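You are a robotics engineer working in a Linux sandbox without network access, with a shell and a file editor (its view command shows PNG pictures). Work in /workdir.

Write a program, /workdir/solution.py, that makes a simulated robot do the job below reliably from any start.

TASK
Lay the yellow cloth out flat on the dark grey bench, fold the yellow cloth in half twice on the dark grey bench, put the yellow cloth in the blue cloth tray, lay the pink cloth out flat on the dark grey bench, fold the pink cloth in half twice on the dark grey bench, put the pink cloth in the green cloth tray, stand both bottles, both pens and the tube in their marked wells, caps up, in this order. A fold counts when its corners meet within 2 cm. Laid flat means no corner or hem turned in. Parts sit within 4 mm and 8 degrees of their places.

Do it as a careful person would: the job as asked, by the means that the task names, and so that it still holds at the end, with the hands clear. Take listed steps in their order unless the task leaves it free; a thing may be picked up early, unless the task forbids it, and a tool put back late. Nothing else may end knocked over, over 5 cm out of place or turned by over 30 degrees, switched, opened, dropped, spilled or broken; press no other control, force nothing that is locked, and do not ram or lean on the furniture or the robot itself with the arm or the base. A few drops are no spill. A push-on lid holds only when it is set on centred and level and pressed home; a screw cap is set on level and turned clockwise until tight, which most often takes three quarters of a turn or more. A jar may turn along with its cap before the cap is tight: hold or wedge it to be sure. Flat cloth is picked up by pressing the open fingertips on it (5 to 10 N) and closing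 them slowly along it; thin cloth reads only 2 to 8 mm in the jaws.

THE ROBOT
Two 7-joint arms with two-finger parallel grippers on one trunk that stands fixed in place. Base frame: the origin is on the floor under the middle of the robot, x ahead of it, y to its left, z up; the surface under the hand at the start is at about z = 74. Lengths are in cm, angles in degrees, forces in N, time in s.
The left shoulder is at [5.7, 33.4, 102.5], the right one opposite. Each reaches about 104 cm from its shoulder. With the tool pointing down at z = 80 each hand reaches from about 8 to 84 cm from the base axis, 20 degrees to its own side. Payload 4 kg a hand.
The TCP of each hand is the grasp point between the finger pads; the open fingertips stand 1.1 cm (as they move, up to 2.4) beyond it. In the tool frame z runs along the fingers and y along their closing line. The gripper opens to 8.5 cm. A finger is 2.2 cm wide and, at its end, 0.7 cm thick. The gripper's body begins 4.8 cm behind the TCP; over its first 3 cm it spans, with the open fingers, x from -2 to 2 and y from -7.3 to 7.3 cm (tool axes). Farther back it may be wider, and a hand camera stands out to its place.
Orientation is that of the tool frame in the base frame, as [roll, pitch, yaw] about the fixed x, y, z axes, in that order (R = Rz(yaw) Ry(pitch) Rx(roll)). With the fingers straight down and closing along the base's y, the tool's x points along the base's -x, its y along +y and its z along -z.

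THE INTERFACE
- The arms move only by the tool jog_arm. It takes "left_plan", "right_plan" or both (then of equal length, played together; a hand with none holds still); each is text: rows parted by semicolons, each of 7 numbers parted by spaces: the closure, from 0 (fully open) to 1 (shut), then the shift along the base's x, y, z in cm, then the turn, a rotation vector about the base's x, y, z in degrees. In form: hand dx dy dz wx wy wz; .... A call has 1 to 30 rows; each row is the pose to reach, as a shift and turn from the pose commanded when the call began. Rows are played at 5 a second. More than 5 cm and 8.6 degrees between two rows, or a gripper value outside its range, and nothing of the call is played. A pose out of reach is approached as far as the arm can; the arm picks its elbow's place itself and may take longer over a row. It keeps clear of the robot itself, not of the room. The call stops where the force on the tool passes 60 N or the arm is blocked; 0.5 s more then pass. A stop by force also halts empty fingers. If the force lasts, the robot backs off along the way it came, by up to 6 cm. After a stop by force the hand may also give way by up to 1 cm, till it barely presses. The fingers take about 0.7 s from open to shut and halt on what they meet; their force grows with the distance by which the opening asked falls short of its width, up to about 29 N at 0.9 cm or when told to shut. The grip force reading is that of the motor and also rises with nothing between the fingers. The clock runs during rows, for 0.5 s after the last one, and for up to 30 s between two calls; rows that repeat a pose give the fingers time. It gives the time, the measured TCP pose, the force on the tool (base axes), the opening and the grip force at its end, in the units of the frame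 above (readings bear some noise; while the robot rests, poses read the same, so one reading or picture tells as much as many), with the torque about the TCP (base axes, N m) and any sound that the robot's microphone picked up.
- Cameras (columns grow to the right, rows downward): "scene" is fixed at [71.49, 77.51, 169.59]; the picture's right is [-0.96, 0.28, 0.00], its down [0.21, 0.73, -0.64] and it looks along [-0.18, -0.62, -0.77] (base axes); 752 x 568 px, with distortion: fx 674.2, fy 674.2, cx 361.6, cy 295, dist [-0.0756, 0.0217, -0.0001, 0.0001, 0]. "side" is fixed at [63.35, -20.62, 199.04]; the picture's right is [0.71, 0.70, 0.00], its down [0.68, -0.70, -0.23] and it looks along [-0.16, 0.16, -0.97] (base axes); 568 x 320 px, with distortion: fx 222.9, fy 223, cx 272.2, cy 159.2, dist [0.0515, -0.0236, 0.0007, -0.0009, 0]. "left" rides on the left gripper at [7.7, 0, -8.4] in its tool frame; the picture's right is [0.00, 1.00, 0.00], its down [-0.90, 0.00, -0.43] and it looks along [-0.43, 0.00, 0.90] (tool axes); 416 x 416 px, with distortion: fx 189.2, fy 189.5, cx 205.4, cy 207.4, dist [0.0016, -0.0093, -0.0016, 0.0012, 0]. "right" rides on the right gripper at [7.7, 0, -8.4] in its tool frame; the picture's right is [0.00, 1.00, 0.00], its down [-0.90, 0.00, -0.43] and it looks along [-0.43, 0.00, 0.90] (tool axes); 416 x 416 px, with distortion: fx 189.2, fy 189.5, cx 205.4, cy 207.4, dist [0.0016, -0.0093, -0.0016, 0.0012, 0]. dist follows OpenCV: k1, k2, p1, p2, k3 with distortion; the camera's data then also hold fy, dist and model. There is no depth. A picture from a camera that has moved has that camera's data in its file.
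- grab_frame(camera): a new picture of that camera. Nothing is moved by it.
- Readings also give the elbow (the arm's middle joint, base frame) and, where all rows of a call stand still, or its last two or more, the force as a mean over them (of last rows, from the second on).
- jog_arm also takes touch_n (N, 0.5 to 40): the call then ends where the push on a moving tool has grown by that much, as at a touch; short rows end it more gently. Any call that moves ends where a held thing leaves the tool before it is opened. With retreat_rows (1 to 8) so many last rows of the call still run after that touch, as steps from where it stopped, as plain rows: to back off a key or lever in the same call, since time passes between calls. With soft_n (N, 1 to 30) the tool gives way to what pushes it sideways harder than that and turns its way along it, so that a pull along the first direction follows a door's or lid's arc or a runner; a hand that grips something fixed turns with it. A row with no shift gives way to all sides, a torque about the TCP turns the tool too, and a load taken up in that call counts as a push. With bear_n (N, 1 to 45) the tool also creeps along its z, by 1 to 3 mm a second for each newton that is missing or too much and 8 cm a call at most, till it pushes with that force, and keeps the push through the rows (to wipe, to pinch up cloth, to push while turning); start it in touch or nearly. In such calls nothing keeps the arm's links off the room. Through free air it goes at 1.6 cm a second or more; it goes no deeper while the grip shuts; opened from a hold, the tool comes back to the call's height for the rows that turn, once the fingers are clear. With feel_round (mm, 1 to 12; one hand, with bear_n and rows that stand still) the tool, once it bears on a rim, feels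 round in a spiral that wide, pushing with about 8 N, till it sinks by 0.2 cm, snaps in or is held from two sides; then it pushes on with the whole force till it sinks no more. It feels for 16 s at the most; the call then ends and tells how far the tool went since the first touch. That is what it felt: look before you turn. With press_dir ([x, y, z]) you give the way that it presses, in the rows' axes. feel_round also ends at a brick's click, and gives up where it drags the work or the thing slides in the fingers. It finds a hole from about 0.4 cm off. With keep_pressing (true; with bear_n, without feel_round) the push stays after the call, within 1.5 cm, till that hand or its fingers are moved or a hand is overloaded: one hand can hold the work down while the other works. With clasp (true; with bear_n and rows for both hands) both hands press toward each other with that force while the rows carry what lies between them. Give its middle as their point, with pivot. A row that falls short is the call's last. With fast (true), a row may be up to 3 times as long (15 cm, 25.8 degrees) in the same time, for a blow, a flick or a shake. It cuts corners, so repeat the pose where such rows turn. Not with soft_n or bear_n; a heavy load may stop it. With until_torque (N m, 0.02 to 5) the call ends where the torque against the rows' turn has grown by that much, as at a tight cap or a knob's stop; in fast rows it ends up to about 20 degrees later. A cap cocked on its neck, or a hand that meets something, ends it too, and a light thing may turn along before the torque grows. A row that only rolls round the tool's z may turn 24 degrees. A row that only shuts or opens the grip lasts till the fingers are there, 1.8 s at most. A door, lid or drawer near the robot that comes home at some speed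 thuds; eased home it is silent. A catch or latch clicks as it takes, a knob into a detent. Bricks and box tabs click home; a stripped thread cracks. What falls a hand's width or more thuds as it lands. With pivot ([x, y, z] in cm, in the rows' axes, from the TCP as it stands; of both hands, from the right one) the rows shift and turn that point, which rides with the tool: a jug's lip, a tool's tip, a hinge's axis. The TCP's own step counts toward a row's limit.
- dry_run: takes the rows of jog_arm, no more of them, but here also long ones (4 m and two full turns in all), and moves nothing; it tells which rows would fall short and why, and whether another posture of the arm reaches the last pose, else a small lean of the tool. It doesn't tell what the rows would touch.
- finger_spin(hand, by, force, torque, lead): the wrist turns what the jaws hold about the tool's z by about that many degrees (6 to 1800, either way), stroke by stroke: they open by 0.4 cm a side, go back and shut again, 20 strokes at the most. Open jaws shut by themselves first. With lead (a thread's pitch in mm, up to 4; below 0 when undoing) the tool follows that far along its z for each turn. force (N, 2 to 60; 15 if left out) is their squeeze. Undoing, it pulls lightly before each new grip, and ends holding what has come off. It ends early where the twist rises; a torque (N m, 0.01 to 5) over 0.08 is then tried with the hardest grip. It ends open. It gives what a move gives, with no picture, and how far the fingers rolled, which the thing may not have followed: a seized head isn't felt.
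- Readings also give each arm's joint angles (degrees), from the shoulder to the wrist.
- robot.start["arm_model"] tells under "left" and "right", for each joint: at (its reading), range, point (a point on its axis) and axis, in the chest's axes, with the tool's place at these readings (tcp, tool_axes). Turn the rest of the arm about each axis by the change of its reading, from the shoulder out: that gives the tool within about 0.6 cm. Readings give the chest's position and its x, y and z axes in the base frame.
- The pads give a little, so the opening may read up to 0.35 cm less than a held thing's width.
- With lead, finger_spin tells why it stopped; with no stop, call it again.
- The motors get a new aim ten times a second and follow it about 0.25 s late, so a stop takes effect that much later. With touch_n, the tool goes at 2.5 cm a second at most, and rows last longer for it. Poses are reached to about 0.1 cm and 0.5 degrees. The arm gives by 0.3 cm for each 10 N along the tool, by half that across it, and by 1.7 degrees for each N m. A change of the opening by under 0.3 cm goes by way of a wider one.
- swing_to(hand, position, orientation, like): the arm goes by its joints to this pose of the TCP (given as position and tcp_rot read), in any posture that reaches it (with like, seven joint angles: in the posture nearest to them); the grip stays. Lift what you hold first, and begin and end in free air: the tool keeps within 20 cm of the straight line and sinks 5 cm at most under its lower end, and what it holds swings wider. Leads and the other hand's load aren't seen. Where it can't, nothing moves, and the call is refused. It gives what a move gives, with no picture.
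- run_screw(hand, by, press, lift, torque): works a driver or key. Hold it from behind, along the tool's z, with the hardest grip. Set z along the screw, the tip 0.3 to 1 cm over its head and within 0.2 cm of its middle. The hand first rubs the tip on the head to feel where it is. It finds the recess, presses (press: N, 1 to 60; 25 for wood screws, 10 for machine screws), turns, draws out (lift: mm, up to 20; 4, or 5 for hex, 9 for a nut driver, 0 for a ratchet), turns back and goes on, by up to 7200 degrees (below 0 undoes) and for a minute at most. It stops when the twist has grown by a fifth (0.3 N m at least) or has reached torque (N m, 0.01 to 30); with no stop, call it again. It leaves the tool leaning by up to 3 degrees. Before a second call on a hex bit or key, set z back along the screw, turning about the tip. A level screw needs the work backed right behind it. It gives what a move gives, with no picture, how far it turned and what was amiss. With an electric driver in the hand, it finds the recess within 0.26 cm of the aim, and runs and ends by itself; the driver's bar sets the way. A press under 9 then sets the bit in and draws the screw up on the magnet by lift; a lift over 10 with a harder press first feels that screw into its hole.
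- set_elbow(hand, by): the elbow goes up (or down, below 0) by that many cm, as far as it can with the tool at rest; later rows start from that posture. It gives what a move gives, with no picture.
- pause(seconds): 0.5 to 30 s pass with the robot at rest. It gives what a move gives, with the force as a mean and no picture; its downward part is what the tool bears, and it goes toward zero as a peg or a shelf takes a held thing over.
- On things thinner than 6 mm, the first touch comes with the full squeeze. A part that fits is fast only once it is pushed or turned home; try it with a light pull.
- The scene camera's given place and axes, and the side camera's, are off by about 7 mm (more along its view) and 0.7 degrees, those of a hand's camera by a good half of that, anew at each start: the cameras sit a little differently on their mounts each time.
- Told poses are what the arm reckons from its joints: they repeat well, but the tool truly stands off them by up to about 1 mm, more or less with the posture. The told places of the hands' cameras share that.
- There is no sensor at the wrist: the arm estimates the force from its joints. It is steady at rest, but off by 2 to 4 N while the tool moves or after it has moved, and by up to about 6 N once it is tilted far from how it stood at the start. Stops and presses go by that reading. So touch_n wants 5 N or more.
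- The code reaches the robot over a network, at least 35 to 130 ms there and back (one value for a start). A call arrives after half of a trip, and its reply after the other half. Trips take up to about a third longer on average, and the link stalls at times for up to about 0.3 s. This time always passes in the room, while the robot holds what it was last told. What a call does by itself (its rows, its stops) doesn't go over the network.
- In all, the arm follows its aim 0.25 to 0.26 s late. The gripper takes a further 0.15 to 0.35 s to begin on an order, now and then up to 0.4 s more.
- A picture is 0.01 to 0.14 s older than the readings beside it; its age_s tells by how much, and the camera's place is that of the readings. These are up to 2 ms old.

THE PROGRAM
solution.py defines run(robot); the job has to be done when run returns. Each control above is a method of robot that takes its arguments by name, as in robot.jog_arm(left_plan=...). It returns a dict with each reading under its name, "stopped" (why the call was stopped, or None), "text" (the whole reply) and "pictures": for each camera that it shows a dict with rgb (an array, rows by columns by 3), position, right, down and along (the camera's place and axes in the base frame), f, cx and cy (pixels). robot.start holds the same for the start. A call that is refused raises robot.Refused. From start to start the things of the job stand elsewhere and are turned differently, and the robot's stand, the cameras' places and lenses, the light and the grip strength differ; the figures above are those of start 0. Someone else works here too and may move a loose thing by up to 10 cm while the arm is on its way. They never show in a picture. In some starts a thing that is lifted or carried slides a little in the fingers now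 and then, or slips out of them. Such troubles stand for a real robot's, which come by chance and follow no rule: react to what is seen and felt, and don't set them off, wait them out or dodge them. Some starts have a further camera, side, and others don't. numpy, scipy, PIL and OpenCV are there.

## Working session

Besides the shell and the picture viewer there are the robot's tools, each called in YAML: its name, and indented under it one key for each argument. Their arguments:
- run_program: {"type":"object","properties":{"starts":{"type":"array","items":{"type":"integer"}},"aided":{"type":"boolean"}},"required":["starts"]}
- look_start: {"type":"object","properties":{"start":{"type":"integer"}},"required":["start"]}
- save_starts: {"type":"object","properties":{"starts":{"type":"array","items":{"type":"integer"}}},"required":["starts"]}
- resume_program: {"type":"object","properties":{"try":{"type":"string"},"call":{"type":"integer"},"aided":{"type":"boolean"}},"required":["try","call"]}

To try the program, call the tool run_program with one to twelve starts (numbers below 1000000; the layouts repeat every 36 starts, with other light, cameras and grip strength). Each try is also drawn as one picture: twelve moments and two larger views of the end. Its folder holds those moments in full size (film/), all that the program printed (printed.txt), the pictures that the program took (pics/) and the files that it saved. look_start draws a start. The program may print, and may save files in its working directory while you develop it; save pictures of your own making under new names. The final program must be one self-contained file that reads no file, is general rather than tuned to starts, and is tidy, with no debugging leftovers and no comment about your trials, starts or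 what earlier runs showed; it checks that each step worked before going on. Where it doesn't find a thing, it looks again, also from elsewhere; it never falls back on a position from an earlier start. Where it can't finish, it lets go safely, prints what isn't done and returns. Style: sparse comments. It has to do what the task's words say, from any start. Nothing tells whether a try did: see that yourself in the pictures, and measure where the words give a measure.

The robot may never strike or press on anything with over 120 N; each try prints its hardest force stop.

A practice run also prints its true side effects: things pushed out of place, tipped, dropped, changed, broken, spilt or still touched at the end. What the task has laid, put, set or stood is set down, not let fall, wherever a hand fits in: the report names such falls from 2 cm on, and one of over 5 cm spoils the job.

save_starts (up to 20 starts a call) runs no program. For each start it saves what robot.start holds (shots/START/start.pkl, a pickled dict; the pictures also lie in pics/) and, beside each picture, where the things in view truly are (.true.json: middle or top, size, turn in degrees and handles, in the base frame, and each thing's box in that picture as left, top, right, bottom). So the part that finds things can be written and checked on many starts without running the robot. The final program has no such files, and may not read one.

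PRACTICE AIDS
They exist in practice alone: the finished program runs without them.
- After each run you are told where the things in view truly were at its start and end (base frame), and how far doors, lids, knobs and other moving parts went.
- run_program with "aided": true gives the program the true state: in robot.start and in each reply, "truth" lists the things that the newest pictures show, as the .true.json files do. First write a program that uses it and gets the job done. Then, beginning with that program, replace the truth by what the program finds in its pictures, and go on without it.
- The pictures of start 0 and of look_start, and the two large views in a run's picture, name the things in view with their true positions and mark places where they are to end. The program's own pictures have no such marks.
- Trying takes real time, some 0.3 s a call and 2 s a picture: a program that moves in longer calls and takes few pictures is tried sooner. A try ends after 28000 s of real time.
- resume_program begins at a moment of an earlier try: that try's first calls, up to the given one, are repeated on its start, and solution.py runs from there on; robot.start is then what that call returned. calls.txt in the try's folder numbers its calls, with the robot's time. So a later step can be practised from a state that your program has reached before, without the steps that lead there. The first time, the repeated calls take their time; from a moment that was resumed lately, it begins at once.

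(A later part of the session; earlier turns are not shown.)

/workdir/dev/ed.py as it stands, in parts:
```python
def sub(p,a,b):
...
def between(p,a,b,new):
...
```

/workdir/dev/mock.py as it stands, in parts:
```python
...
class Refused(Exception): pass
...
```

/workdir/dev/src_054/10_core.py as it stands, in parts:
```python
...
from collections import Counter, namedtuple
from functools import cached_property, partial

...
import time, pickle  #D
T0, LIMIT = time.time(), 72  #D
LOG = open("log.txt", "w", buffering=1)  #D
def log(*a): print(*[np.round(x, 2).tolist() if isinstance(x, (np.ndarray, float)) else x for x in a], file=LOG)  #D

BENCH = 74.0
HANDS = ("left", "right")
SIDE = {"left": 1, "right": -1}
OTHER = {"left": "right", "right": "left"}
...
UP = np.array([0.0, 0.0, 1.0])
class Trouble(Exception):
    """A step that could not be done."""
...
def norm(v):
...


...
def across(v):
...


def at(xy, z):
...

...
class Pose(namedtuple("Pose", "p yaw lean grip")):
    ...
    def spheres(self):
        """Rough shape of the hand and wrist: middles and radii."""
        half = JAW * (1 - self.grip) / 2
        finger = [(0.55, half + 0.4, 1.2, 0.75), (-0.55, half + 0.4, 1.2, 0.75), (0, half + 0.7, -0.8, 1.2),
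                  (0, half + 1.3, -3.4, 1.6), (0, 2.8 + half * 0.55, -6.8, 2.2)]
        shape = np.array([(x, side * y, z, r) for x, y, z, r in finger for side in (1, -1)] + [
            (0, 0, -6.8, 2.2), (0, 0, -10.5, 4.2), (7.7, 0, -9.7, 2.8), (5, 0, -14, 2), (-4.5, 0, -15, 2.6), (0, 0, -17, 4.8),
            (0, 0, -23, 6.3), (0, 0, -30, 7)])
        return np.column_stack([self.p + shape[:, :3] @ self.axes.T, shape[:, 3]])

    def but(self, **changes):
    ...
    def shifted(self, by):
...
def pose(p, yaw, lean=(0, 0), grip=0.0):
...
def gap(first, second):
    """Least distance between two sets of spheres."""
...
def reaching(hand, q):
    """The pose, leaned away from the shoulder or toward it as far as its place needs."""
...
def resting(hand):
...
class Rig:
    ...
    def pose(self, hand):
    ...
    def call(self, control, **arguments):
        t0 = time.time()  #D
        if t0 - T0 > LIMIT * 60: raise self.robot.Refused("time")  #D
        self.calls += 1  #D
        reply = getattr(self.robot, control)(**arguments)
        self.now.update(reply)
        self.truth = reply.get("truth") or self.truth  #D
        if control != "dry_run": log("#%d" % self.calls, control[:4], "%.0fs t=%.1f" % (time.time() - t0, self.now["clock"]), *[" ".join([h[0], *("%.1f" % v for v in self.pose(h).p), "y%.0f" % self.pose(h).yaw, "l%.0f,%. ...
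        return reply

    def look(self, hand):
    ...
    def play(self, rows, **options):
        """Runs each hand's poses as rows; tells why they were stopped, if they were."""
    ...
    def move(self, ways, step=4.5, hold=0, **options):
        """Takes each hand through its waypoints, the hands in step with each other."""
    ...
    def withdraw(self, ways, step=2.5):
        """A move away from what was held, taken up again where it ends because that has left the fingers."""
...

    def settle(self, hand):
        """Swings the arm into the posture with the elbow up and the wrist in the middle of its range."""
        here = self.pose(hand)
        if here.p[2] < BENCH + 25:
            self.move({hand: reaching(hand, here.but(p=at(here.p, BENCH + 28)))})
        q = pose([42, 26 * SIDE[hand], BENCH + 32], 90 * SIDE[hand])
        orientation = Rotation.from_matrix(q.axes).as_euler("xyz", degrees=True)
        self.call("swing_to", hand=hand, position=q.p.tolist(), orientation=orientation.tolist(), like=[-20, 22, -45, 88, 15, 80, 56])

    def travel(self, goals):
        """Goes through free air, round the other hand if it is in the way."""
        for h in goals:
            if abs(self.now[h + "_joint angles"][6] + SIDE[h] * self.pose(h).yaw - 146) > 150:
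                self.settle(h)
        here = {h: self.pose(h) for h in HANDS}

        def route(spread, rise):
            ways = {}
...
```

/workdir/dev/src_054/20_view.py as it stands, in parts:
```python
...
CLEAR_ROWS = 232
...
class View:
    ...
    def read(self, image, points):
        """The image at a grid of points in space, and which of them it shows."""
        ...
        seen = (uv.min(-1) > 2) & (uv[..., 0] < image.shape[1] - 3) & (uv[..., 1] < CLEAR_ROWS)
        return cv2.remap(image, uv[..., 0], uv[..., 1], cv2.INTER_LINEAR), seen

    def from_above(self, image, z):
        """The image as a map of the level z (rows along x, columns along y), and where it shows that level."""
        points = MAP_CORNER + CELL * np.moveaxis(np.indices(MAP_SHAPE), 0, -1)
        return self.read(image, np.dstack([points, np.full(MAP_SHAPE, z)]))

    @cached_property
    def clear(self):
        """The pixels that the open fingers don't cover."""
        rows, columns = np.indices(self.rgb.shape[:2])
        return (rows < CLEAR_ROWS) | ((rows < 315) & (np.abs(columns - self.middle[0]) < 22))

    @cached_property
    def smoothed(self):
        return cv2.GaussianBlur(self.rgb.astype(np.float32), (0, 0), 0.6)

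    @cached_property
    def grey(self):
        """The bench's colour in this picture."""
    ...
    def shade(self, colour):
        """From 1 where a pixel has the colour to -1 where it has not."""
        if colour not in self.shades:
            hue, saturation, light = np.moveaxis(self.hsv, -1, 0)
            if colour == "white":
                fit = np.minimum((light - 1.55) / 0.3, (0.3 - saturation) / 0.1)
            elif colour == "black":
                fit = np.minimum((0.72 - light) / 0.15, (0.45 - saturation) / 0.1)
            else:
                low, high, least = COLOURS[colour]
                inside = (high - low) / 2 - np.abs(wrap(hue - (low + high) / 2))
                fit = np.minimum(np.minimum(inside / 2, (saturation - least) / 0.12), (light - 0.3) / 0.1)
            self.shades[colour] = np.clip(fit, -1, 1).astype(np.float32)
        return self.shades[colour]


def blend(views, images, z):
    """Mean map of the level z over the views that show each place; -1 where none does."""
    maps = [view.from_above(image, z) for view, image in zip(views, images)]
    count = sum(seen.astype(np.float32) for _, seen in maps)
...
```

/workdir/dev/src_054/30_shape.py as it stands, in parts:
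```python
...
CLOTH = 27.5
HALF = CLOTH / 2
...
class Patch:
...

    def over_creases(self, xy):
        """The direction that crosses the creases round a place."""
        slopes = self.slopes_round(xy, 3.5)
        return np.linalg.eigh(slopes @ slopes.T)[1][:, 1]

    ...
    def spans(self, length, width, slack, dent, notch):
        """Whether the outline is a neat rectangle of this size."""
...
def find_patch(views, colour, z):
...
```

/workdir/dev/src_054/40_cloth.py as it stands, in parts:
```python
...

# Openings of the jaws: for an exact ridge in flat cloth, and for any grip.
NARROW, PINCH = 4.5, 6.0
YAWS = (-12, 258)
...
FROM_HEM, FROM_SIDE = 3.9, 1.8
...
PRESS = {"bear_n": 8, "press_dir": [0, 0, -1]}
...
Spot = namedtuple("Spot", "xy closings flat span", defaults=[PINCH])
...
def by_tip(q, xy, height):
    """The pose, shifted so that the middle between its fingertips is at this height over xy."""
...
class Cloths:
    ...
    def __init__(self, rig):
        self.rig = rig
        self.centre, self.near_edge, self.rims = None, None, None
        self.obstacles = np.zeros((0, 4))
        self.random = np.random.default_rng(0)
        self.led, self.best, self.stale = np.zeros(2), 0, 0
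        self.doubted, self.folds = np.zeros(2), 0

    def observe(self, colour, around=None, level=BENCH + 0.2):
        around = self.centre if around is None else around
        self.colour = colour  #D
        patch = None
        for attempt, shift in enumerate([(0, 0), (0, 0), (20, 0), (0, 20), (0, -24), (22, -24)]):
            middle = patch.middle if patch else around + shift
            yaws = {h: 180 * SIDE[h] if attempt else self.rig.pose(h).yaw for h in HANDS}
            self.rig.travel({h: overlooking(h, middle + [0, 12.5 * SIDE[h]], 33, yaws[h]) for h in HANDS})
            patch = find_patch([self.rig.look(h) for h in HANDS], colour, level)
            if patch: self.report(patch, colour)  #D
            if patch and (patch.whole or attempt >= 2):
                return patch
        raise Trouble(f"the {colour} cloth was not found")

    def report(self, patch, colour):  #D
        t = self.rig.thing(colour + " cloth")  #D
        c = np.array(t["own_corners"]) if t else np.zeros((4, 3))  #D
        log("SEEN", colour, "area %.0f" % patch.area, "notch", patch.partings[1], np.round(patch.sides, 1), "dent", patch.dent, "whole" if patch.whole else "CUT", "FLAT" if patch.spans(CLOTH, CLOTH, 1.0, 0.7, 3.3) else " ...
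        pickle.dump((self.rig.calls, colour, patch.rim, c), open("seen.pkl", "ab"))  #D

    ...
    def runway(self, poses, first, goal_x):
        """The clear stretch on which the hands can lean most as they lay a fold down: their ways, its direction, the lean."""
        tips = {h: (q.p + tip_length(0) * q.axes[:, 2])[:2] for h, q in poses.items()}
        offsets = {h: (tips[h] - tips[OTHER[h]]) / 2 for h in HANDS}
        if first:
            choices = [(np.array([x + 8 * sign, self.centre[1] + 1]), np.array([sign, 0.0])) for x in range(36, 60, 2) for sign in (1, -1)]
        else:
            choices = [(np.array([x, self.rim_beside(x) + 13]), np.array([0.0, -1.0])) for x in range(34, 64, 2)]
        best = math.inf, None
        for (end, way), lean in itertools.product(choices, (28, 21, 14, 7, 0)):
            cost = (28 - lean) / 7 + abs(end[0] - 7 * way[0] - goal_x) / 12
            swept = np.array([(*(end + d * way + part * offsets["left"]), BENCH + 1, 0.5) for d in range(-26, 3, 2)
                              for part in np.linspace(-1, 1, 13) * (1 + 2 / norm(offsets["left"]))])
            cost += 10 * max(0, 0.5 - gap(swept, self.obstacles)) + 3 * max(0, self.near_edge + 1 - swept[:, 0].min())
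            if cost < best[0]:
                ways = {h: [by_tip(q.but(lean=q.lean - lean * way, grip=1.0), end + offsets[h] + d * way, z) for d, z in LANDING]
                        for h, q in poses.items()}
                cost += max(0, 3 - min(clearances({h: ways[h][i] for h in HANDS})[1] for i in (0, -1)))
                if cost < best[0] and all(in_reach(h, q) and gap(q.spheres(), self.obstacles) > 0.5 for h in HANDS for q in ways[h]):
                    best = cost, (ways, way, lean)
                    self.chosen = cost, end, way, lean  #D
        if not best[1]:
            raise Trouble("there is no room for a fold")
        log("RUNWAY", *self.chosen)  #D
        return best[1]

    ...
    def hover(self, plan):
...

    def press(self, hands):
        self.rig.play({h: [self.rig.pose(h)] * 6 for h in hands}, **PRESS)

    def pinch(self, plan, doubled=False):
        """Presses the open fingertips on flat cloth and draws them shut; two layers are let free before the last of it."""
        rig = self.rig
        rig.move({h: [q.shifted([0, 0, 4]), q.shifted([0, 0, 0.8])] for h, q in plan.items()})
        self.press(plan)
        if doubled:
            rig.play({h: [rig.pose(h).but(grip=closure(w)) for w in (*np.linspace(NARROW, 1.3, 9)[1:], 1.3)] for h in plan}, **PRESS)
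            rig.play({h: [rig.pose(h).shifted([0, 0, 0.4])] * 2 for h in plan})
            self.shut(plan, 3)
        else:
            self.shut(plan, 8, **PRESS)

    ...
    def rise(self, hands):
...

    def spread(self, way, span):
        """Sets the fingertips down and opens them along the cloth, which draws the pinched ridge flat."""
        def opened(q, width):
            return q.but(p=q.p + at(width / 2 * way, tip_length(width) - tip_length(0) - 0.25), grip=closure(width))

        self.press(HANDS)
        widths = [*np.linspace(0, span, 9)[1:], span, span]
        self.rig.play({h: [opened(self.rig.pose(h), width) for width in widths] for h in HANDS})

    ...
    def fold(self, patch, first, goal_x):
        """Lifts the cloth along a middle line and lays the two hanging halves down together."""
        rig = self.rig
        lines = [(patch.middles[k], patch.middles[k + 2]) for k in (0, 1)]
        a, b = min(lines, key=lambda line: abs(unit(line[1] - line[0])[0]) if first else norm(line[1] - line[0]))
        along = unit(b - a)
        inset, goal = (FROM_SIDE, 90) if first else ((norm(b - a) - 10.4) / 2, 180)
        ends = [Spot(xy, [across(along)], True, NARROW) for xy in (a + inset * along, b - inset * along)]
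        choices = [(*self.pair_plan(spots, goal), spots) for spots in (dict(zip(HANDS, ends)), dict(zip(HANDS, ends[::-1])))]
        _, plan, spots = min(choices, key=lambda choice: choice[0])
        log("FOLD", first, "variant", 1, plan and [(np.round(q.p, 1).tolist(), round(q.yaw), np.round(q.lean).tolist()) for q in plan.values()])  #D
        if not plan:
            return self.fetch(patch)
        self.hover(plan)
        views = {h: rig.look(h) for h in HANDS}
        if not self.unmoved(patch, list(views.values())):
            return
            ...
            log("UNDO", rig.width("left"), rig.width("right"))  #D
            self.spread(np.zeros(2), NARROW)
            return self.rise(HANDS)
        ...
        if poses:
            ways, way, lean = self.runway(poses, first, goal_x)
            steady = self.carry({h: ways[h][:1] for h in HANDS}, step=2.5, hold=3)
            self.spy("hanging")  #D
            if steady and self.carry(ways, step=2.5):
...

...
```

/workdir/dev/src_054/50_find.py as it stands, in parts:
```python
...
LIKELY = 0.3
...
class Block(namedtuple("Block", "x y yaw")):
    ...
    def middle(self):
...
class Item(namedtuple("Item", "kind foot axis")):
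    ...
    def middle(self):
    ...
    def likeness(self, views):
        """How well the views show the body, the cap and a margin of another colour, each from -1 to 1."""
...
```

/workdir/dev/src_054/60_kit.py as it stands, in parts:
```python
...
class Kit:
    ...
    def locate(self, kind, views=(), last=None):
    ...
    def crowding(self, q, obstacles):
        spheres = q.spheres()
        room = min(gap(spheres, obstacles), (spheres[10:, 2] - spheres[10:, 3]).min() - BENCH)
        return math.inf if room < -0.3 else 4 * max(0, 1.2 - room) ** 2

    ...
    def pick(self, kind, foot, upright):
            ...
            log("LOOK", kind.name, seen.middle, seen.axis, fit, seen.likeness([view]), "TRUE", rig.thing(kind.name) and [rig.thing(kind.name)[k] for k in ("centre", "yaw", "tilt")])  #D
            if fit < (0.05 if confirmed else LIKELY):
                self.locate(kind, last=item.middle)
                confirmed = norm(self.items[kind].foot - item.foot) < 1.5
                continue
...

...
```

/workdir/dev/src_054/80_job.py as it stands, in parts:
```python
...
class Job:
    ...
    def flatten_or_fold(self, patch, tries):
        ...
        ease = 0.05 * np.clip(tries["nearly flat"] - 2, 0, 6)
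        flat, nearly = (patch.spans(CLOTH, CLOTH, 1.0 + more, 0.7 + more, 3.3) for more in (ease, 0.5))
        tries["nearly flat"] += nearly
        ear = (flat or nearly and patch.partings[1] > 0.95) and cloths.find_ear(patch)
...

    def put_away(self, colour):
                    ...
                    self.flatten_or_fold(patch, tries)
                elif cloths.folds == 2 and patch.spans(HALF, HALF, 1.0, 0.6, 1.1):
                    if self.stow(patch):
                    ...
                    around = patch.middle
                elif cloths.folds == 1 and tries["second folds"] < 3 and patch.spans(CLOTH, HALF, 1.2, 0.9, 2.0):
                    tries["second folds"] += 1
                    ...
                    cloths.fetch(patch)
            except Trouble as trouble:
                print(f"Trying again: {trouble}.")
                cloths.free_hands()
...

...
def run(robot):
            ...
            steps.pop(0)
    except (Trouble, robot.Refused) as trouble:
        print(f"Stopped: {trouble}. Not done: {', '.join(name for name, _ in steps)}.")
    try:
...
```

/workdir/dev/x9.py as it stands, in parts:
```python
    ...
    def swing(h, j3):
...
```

```bash
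cd /workdir; cat dev/ed.py; cat > /tmp/e1.py <<'E'
exec(open('/workdir/dev/ed.py').read())
C,S,K,L,J='src/10_core.py','src/30_shape.py','src/40_cloth.py','src/60_kit.py','src/80_job.py'
sub(C,'''        finger = [(0.55, half + 0.4, 1.2, 0.75), (-0.55, half + 0.4, 1.2, 0.75), (0, half + 0.7, -0.8, 1.2),
                  (0, half + 1.3, -3.4, 1.6), (0, 2.8 + half * 0.55, -6.8, 2.2)]''','''        finger = [(0.55, half + 0.4, 1.2, 0.75), (-0.55, half + 0.4, 1.2, 0.75), (0, half / 2.5, 1.2, 0.75),
                  (0, half + 0.7, -0.8, 1.2), (0, half + 1.3, -3.4, 1.6), (0, 2.8 + half * 0.55, -6.8, 2.2)]''')
sub(C,'"""Rough shape of the hand and wrist: middles and radii."""','"""Rough shape of the fingers, the gap between them, the hand and the wrist: middles and radii."""')
sub(L,'(spheres[10:, 2] - spheres[10:, 3])','(spheres[12:, 2] - spheres[12:, 3])')
sub(C,'''raise self.robot.Refused("time")  #D''','''raise TimeUp  #D''')
sub(C,'''T0, LIMIT = time.time(), 72  #D''','''T0, LIMIT = time.time(), 72  #D
class TimeUp(Exception): pass  #D''')
between(C,'    def settle(self, hand):','    def travel(self, goals):','''    def swing(self, hand, q):
        """Goes to a pose in free air by the joints, there with the elbow up and outward; the arm stays if it finds no way."""
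        orientation = Rotation.from_matrix(q.axes).as_euler("xyz", degrees=True).tolist()
        with suppress(self.robot.Refused):
            self.call("swing_to", hand=hand, position=q.p.tolist(), orientation=orientation, like=[-10, 22, -45, 85, 15, 80, 146 - SIDE[hand] * q.yaw])
        log("JOINTS", hand, self.now[hand + "_joint angles"], self.now[hand + "_elbow"])  #D

    def part_elbows(self):
        """Elbows creep inward as the arms work, till they are in each other's way."""
        for h in HANDS:
            _, shoulder, twist, *_ = self.now[h + "_joint angles"]
            if shoulder < 0 or not -85 < twist < -12:
                log("ELBOW", h, self.now[h + "_joint angles"], self.now[h + "_elbow"])  #D
                self.swing(h, self.pose(h))

    def settle(self, hand):
        """Takes the arm to its own side, with the wrist in the middle of its range."""
        here = self.pose(hand)
        if here.p[2] < BENCH + 25:
            self.move({hand: reaching(hand, here.but(p=at(here.p, BENCH + 28)))})
        self.swing(hand, pose([42, 26 * SIDE[hand], BENCH + 32], 90 * SIDE[hand]))

''')
sub(C,'from functools import','from contextlib import suppress\nfrom functools import')

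sub(S,'''    def over_creases(self, xy):''','''    @cached_property
    def unevenness(self):
        return float(np.percentile(np.hypot(*self.slopes)[self.depth > min(1.2, self.depth.max() / 2)], 98))

    def over_creases(self, xy):''')

sub(K,'''# Openings of the jaws: for an exact ridge in flat cloth, and for any grip.
NARROW, PINCH = 4.5, 6.0''','''# Openings of the jaws: for an exact ridge in flat cloth, for one in two layers, and for any grip.
NARROW, DOUBLED, PINCH = 4.5, 5.2, 6.0''')
sub(K,'''        self.doubted, self.folds = np.zeros(2), 0
''','''        self.doubted, self.folds, self.crease = np.zeros(2), 0, None
''')
sub(K,'''            patch = find_patch([self.rig.look(h) for h in HANDS], colour, level)
            if patch: self.report(patch, colour)  #D
            if patch and (patch.whole or attempt >= 2):
                return patch
        raise Trouble(f"the {colour} cloth was not found")
''','''            views = [self.rig.look(h) for h in HANDS]
            snagged = [view.hand for view in views if self.hangs_on(view, colour)]
            if snagged:
                self.unsnag(snagged[0])
            patch = None if snagged else find_patch(views, colour, level)
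            if patch: self.report(patch, colour)  #D
            if patch and (patch.whole or attempt >= 2):
                self.rig.part_elbows()
                return patch
        raise Trouble(f"the {colour} cloth was not found")

    def hangs_on(self, view, colour):
        """Whether the cloth shows at an open fingertip, and still does when the hand has turned away."""
        if not view.at_fingertips(colour):
            return False
        q = self.rig.pose(view.hand)
        self.rig.travel({view.hand: q.but(yaw=q.yaw + math.copysign(90, 146 * SIDE[view.hand] - q.yaw))})
        log("HANGS?", view.hand)  #D
        return self.rig.look(view.hand).at_fingertips(colour)
''')
sub('src/20_view.py','''        return self.shades[colour]
''','''        return self.shades[colour]

    def at_fingertips(self, colour):
        columns = np.abs(np.abs(np.arange(self.rgb.shape[1]) - self.middle[0]) - 70) < 16
        return (self.shade(colour)[CLEAR_ROWS - 8:CLEAR_ROWS + 10, columns] > 0).sum() > 60
''')
sub(K,'''    def press(self, hands):
        self.rig.play({h: [self.rig.pose(h)] * 6 for h in hands}, **PRESS)
''','''    def press(self, hands, **options):
        self.rig.play({h: [self.rig.pose(h)] * 6 for h in hands}, **PRESS, **options)
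''')
sub(K,'np.linspace(NARROW, 1.3, 9)[1:]','np.linspace(DOUBLED, 1.3, 11)[1:]')
sub(K,'''    def spread(self, way, span):''','''    def unsnag(self, hand):
        """Lays down a cloth that hangs on a finger, and holds it there with the other hand while this one is drawn off."""
        rig, other, side = self.rig, OTHER[hand], np.array([0, SIDE[hand]])
        log("UNSNAG", hand)  #D
        down = {h: reaching(h, by_tip(pose(np.zeros(3), 180 * SIDE[h], (0, -16 * SIDE[h]), float(h == other)), self.centre + d * side, 1.5))
                for h, d in ((hand, 12), (other, -3))}
        rig.travel({other: resting(other), hand: reaching(hand, down[hand].shifted(at(-20 * side, 27)))})
        rig.move({hand: down[hand]}, step=3)
        self.hover({other: down[other]})
        rig.move({other: down[other]}, step=3)
        self.press([other], keep_pressing=True)
        rig.withdraw({hand: reaching(hand, down[hand].shifted(at(4 * side, 28)))})
        self.rise([other])
        self.folds = 0

    def spread(self, way, span):''')
sub(K,'''        inset, goal = (FROM_SIDE, 90) if first else ((norm(b - a) - 10.4) / 2, 180)
        ends = [Spot(xy, [across(along)], True, NARROW) for xy in (a + inset * along, b - inset * along)]
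''','''        if first:
            places, span, goal = (a + FROM_SIDE * along, b - FROM_SIDE * along), NARROW, 90
        else:
            inward = along * np.sign(along @ self.crease)
            places, span, goal = [(a + b) / 2 + d * inward for d in (-4.4, 5.2)], DOUBLED, 180
        ends = [Spot(xy, [across(along)], True, span) for xy in places]
''')
sub(K,'self.spread(np.zeros(2), NARROW)','self.spread(np.zeros(2), span)')
sub(K,'''            ways, way, lean = self.runway(poses, first, goal_x)
''','''            ways, way, lean = self.runway(poses, first, goal_x)
            self.crease = way
''')
sub(K,'''            cost += 10 * max(0, 0.5 - gap(swept, self.obstacles)) + 3 * max(0, self.near_edge + 1 - swept[:, 0].min())
''','''            cost += 10 * max(0, 0.5 - gap(swept, self.obstacles)) + 3 * max(0, self.near_edge + 1 - swept[:, 0].min())
            cost += 0.5 * max(0, 7 - gap(swept[:13] + [0, 0, 5, 0], self.obstacles))
''')
sub(L,'''            if fit < (0.05 if confirmed else LIKELY):
                self.locate(kind, last=item.middle)
''','''            if fit < LIKELY and confirmed and seen.likeness([view]).mean() > 0.1:  # from straight above, little of a body shows
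                seen = item
            elif fit < LIKELY:
                self.locate(kind, last=item.middle)
''')
sub(J,'''        flat, nearly = (patch.spans(CLOTH, CLOTH, 1.0 + more, 0.7 + more, 3.3) for more in (ease, 0.5))
''','''        flat = patch.spans(CLOTH, CLOTH, 1.0 + ease, 0.7 + ease, 3.3)
        nearly = patch.spans(CLOTH, CLOTH, 1.5, 1.2, 3.3) or patch.spans(CLOTH, CLOTH, 1.0, 2.7, 4.2)
''')
sub(J,'''elif cloths.folds == 2 and patch.spans(HALF, HALF, 1.0, 0.6, 1.1):''','''elif cloths.folds == 2 and patch.spans(HALF, HALF, 1.0, 0.6, 1.1) and patch.unevenness < 0.11:''')
sub(J,'''elif cloths.folds == 1 and tries["second folds"] < 3 and patch.spans(CLOTH, HALF, 1.2, 0.9, 2.0):''','''elif cloths.folds == 1 and patch.spans(CLOTH, HALF, 1.2, 0.9, 2.0) and patch.unevenness < (0.13, 0.06, 0)[tries["second folds"]]:''')
sub(J,'''            except Trouble as trouble:
                print(f"Trying again''','''            except (Trouble, self.rig.robot.Refused) as trouble:
                print(f"Trying again''')
sub(J,'''    except (Trouble, robot.Refused) as trouble:
        print(f"Stopped''','''    except TimeUp: return print("TIME UP", [name for name, _ in steps][:1])  #D
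    except (Trouble, robot.Refused) as trouble:
        print(f"Stopped''')
sub(K,'''"dent", patch.dent,''','''"dent", patch.dent, "une", patch.unevenness,''')
E
python3 /tmp/e1.py && python3 dev/build.py && cat dev/mock.py | head -70
```

```text
def sub(p,a,b):
    p='/workdir/src/'+p if '/' not in p else p
    s=open(p).read(); assert s.count(a)==1,(p,s.count(a),a); open(p,'w').write(s.replace(a,b))
def between(p,a,b,new):
    p='/workdir/src/'+p if '/' not in p else p
    s=open(p).read(); i=s.index(a); j=s.index(b,i) if b else len(s); open(p,'w').write(s[:i]+new+s[j:])
"""Crude offline robot, only to catch exceptions and slow planning.  python3 dev/mock.py LAYOUT"""
import sys,json,pickle,os,time,numpy as np,cv2
from scipy.spatial.transform import Rotation as R
os.chdir('/workdir/v')
S={}
exec(compile(open('/workdir/solution.py').read(),'/workdir/solution.py','exec'),S)
COL={'white':(235,235,235),'blue':(40,90,200),'red':(200,45,35),'orange':(230,160,30),'black':(20,20,20),'green':(40,160,80),'yellow':(235,200,50),'pink':(235,140,155)}
class Refused(Exception): pass
class Mock:
    Refused=Refused
    def __init__(s,n):
        s.T=json.load(open(f'/workdir/shots/{n}/all.json')); st=pickle.load(open(f'/workdir/shots/{n}/start.pkl','rb'))
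        s.cam=st['pictures']['left']; s.clock=0
        s.P={h:np.array(st[h+'_position'],float) for h in ('left','right')}
        s.R={h:R.from_euler('xyz',st[h+'_tcp_rot'],degrees=True).as_matrix() for h in s.P}
        s.W={h:8.5 for h in s.P}; s.held={h:None for h in s.P}
        s.items={}
        for k in S['KIT']:
            t=s.T[k.name]; ax=np.array([0,0,1.]) if t['tilt']<45 else np.append(S['heading'](t['yaw']-90),0)
            s.items[k.name]=[k,np.array(t['centre'])-ax*k.cap.high/2,ax]
        s.cloth={c:np.array(s.T[c+' cloth']['corners'])[:,:2] for c in ('yellow','pink')}
        for c in s.cloth: s.cloth[c]=s.cloth[c].mean(0)+np.array([[-10,-6],[10,-5],[7,7],[-8,6]])
        s.stage={'yellow':0,'pink':0}
        rng=np.random.default_rng(0); s.dots=np.c_[rng.uniform(25,100,500),rng.uniform(-55,55,500),np.full(500,74.)]
        s.start=s.reply(); s.start['pictures']={h:s.pic(h) for h in s.P}
    def reply(s,**k):
        r={'stopped':None,'text':'','clock':s.clock,'pictures':{},'truth':[v for v in s.T.values()],**k}
        for h in s.P:
            r.update({h+'_position':s.P[h].tolist(),h+'_tcp_rot':R.from_matrix(s.R[h]).as_euler('xyz',degrees=True).tolist(),h+'_force':[0,0,0],h+'_moment':[0,0,0],h+'_gripper_width':s.W[h],h+'_grip_force':25 if s.held[h] else 0,h+'_joint angles':[0]*6+[146-S['SIDE'][h]*S['pose_from'](h,s.P[h],s.R[h],0).yaw],h+'_elbow':[0,0,0]})
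        return r
    def pic(s,h):
        A=s.R[h]; p=dict(s.cam); p.update(position=s.P[h]+A@[7.7,0,-8.4],right=A@[0,1,0],down=A@[-.9026,0,-.4306],along=A@[-.4306,0,.9026],rgb=None)
        v=S['View'](p,h,np.zeros(6)); im=np.full((832,832,3),80,np.uint8)
        def poly(pts,c):
            pts=np.array(pts,float).reshape(-1,3)
            if ((pts-v.place)@v.axes[:,2]).min()<2: return
            uv=v.project(pts)*2+.5
            if np.abs(uv).max()<6000: cv2.fillConvexPoly(im,cv2.convexHull(np.round(uv*8).astype(np.int32)),c,cv2.LINE_8,3)
        ring=np.array([S['heading'](a) for a in range(0,360,15)])
        for d in s.dots: poly(d+np.c_[ring[::4]*.4,np.zeros(6)],(110,110,110))
        for c in ('blue','green'):
            t=s.T[c+' cloth tray']; poly([[t['centre'][0]+a,t['centre'][1]+b,76.5] for a in(-9.75,9.75) for b in(-9.75,9.75)],COL[c])
        for c,q in s.cloth.items(): poly(np.c_[q,np.full(len(q),74.2)],COL[c])
        t=s.T['kit block']; B=S['Block'](*t['centre'][:2],t['yaw'])
        poly([[*B.place([a,b]),77] for a in(-8.5,8.5) for b in(-5.5,5.5)],COL['white'])
        for k in S['KIT']:
            poly(np.c_[B.place(k.well)+ring*(k.body.radius+.12),np.full(24,77)],(90,90,90))
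            poly([[*B.place(np.add(k.well,[a,b-k.body.radius-.8])),77] for a in(-2,2) for b in(-.45,.45)],COL[k.body.colour])
        for k,f,ax in sorted(s.items.values(),key=lambda i:-np.linalg.norm(i[1]-v.place)):
            u=S['unit'](np.cross(ax,[1,.1,.1])); rr=ring@[u,np.cross(ax,u)]
            for part in (k.body,k.cap):
                poly([f+ax*z+rr*part.radius for z in(max(part.low,2.5*(ax[2]>.9 and f[2]>74.3)),part.high)],(95,95,95) if part.colour=='white' else COL[part.colour])
                if ax[2]>.5: poly(f+ax*part.high+rr*part.radius,COL[part.colour])
        p['rgb']=cv2.resize(im,(416,416),interpolation=cv2.INTER_AREA); return p
    def grab_frame(s,camera): s.clock+=.1; return s.reply(pictures={camera:s.pic(camera)} if camera in s.P else {})
    def swing_to(s,hand,position,orientation,like=None):
        s.P[hand]=np.array(position,float); s.R[hand]=R.from_euler('xyz',orientation,degrees=True).as_matrix(); print('swing',hand); return s.reply()
    def dry_run(s,**k): return s.reply()
    def pause(s,seconds): s.clock+=seconds; return s.reply()
    def jog_arm(s,**k):
        plans={h:np.array([r.split() for r in k[h+'_plan'].split(';')],float) for h in s.P if h+'_plan' in k}
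        assert len({len(p) for p in plans.values()})==1,'unequal'
        s.clock+=.2*len(next(iter(plans.values())))+.5
        for h,rows in plans.items():
            assert len(rows)<=30 and np.isfinite(rows).all() and rows[:,0].min()>=0 and rows[:,0].max()<=1
            p0,R0=s.P[h].copy(),s.R[h].copy()
            for r in rows:
                p,A=p0+r[1:4],R.from_rotvec(r[4:],degrees=True).as_matrix()@R0
                if 'bear_n' in k: p[2]=74+S['tip_length'](8.5*(1-r[0])) if not isinstance(s.held[h],tuple) else p[2]
                else: assert np.linalg.norm(p-s.P[h])<=(15 if k.get('fast') else 5.001),('step',np.linalg.norm(p-s.P[h]))
```

```bash
cd /workdir && wc -l src/* solution.py
```

```text
   316 src/10_core.py
   173 src/20_view.py
   148 src/30_shape.py
   647 src/40_cloth.py
   194 src/50_find.py
   285 src/60_kit.py
   209 src/80_job.py
  1972 solution.py
  3944 total
```

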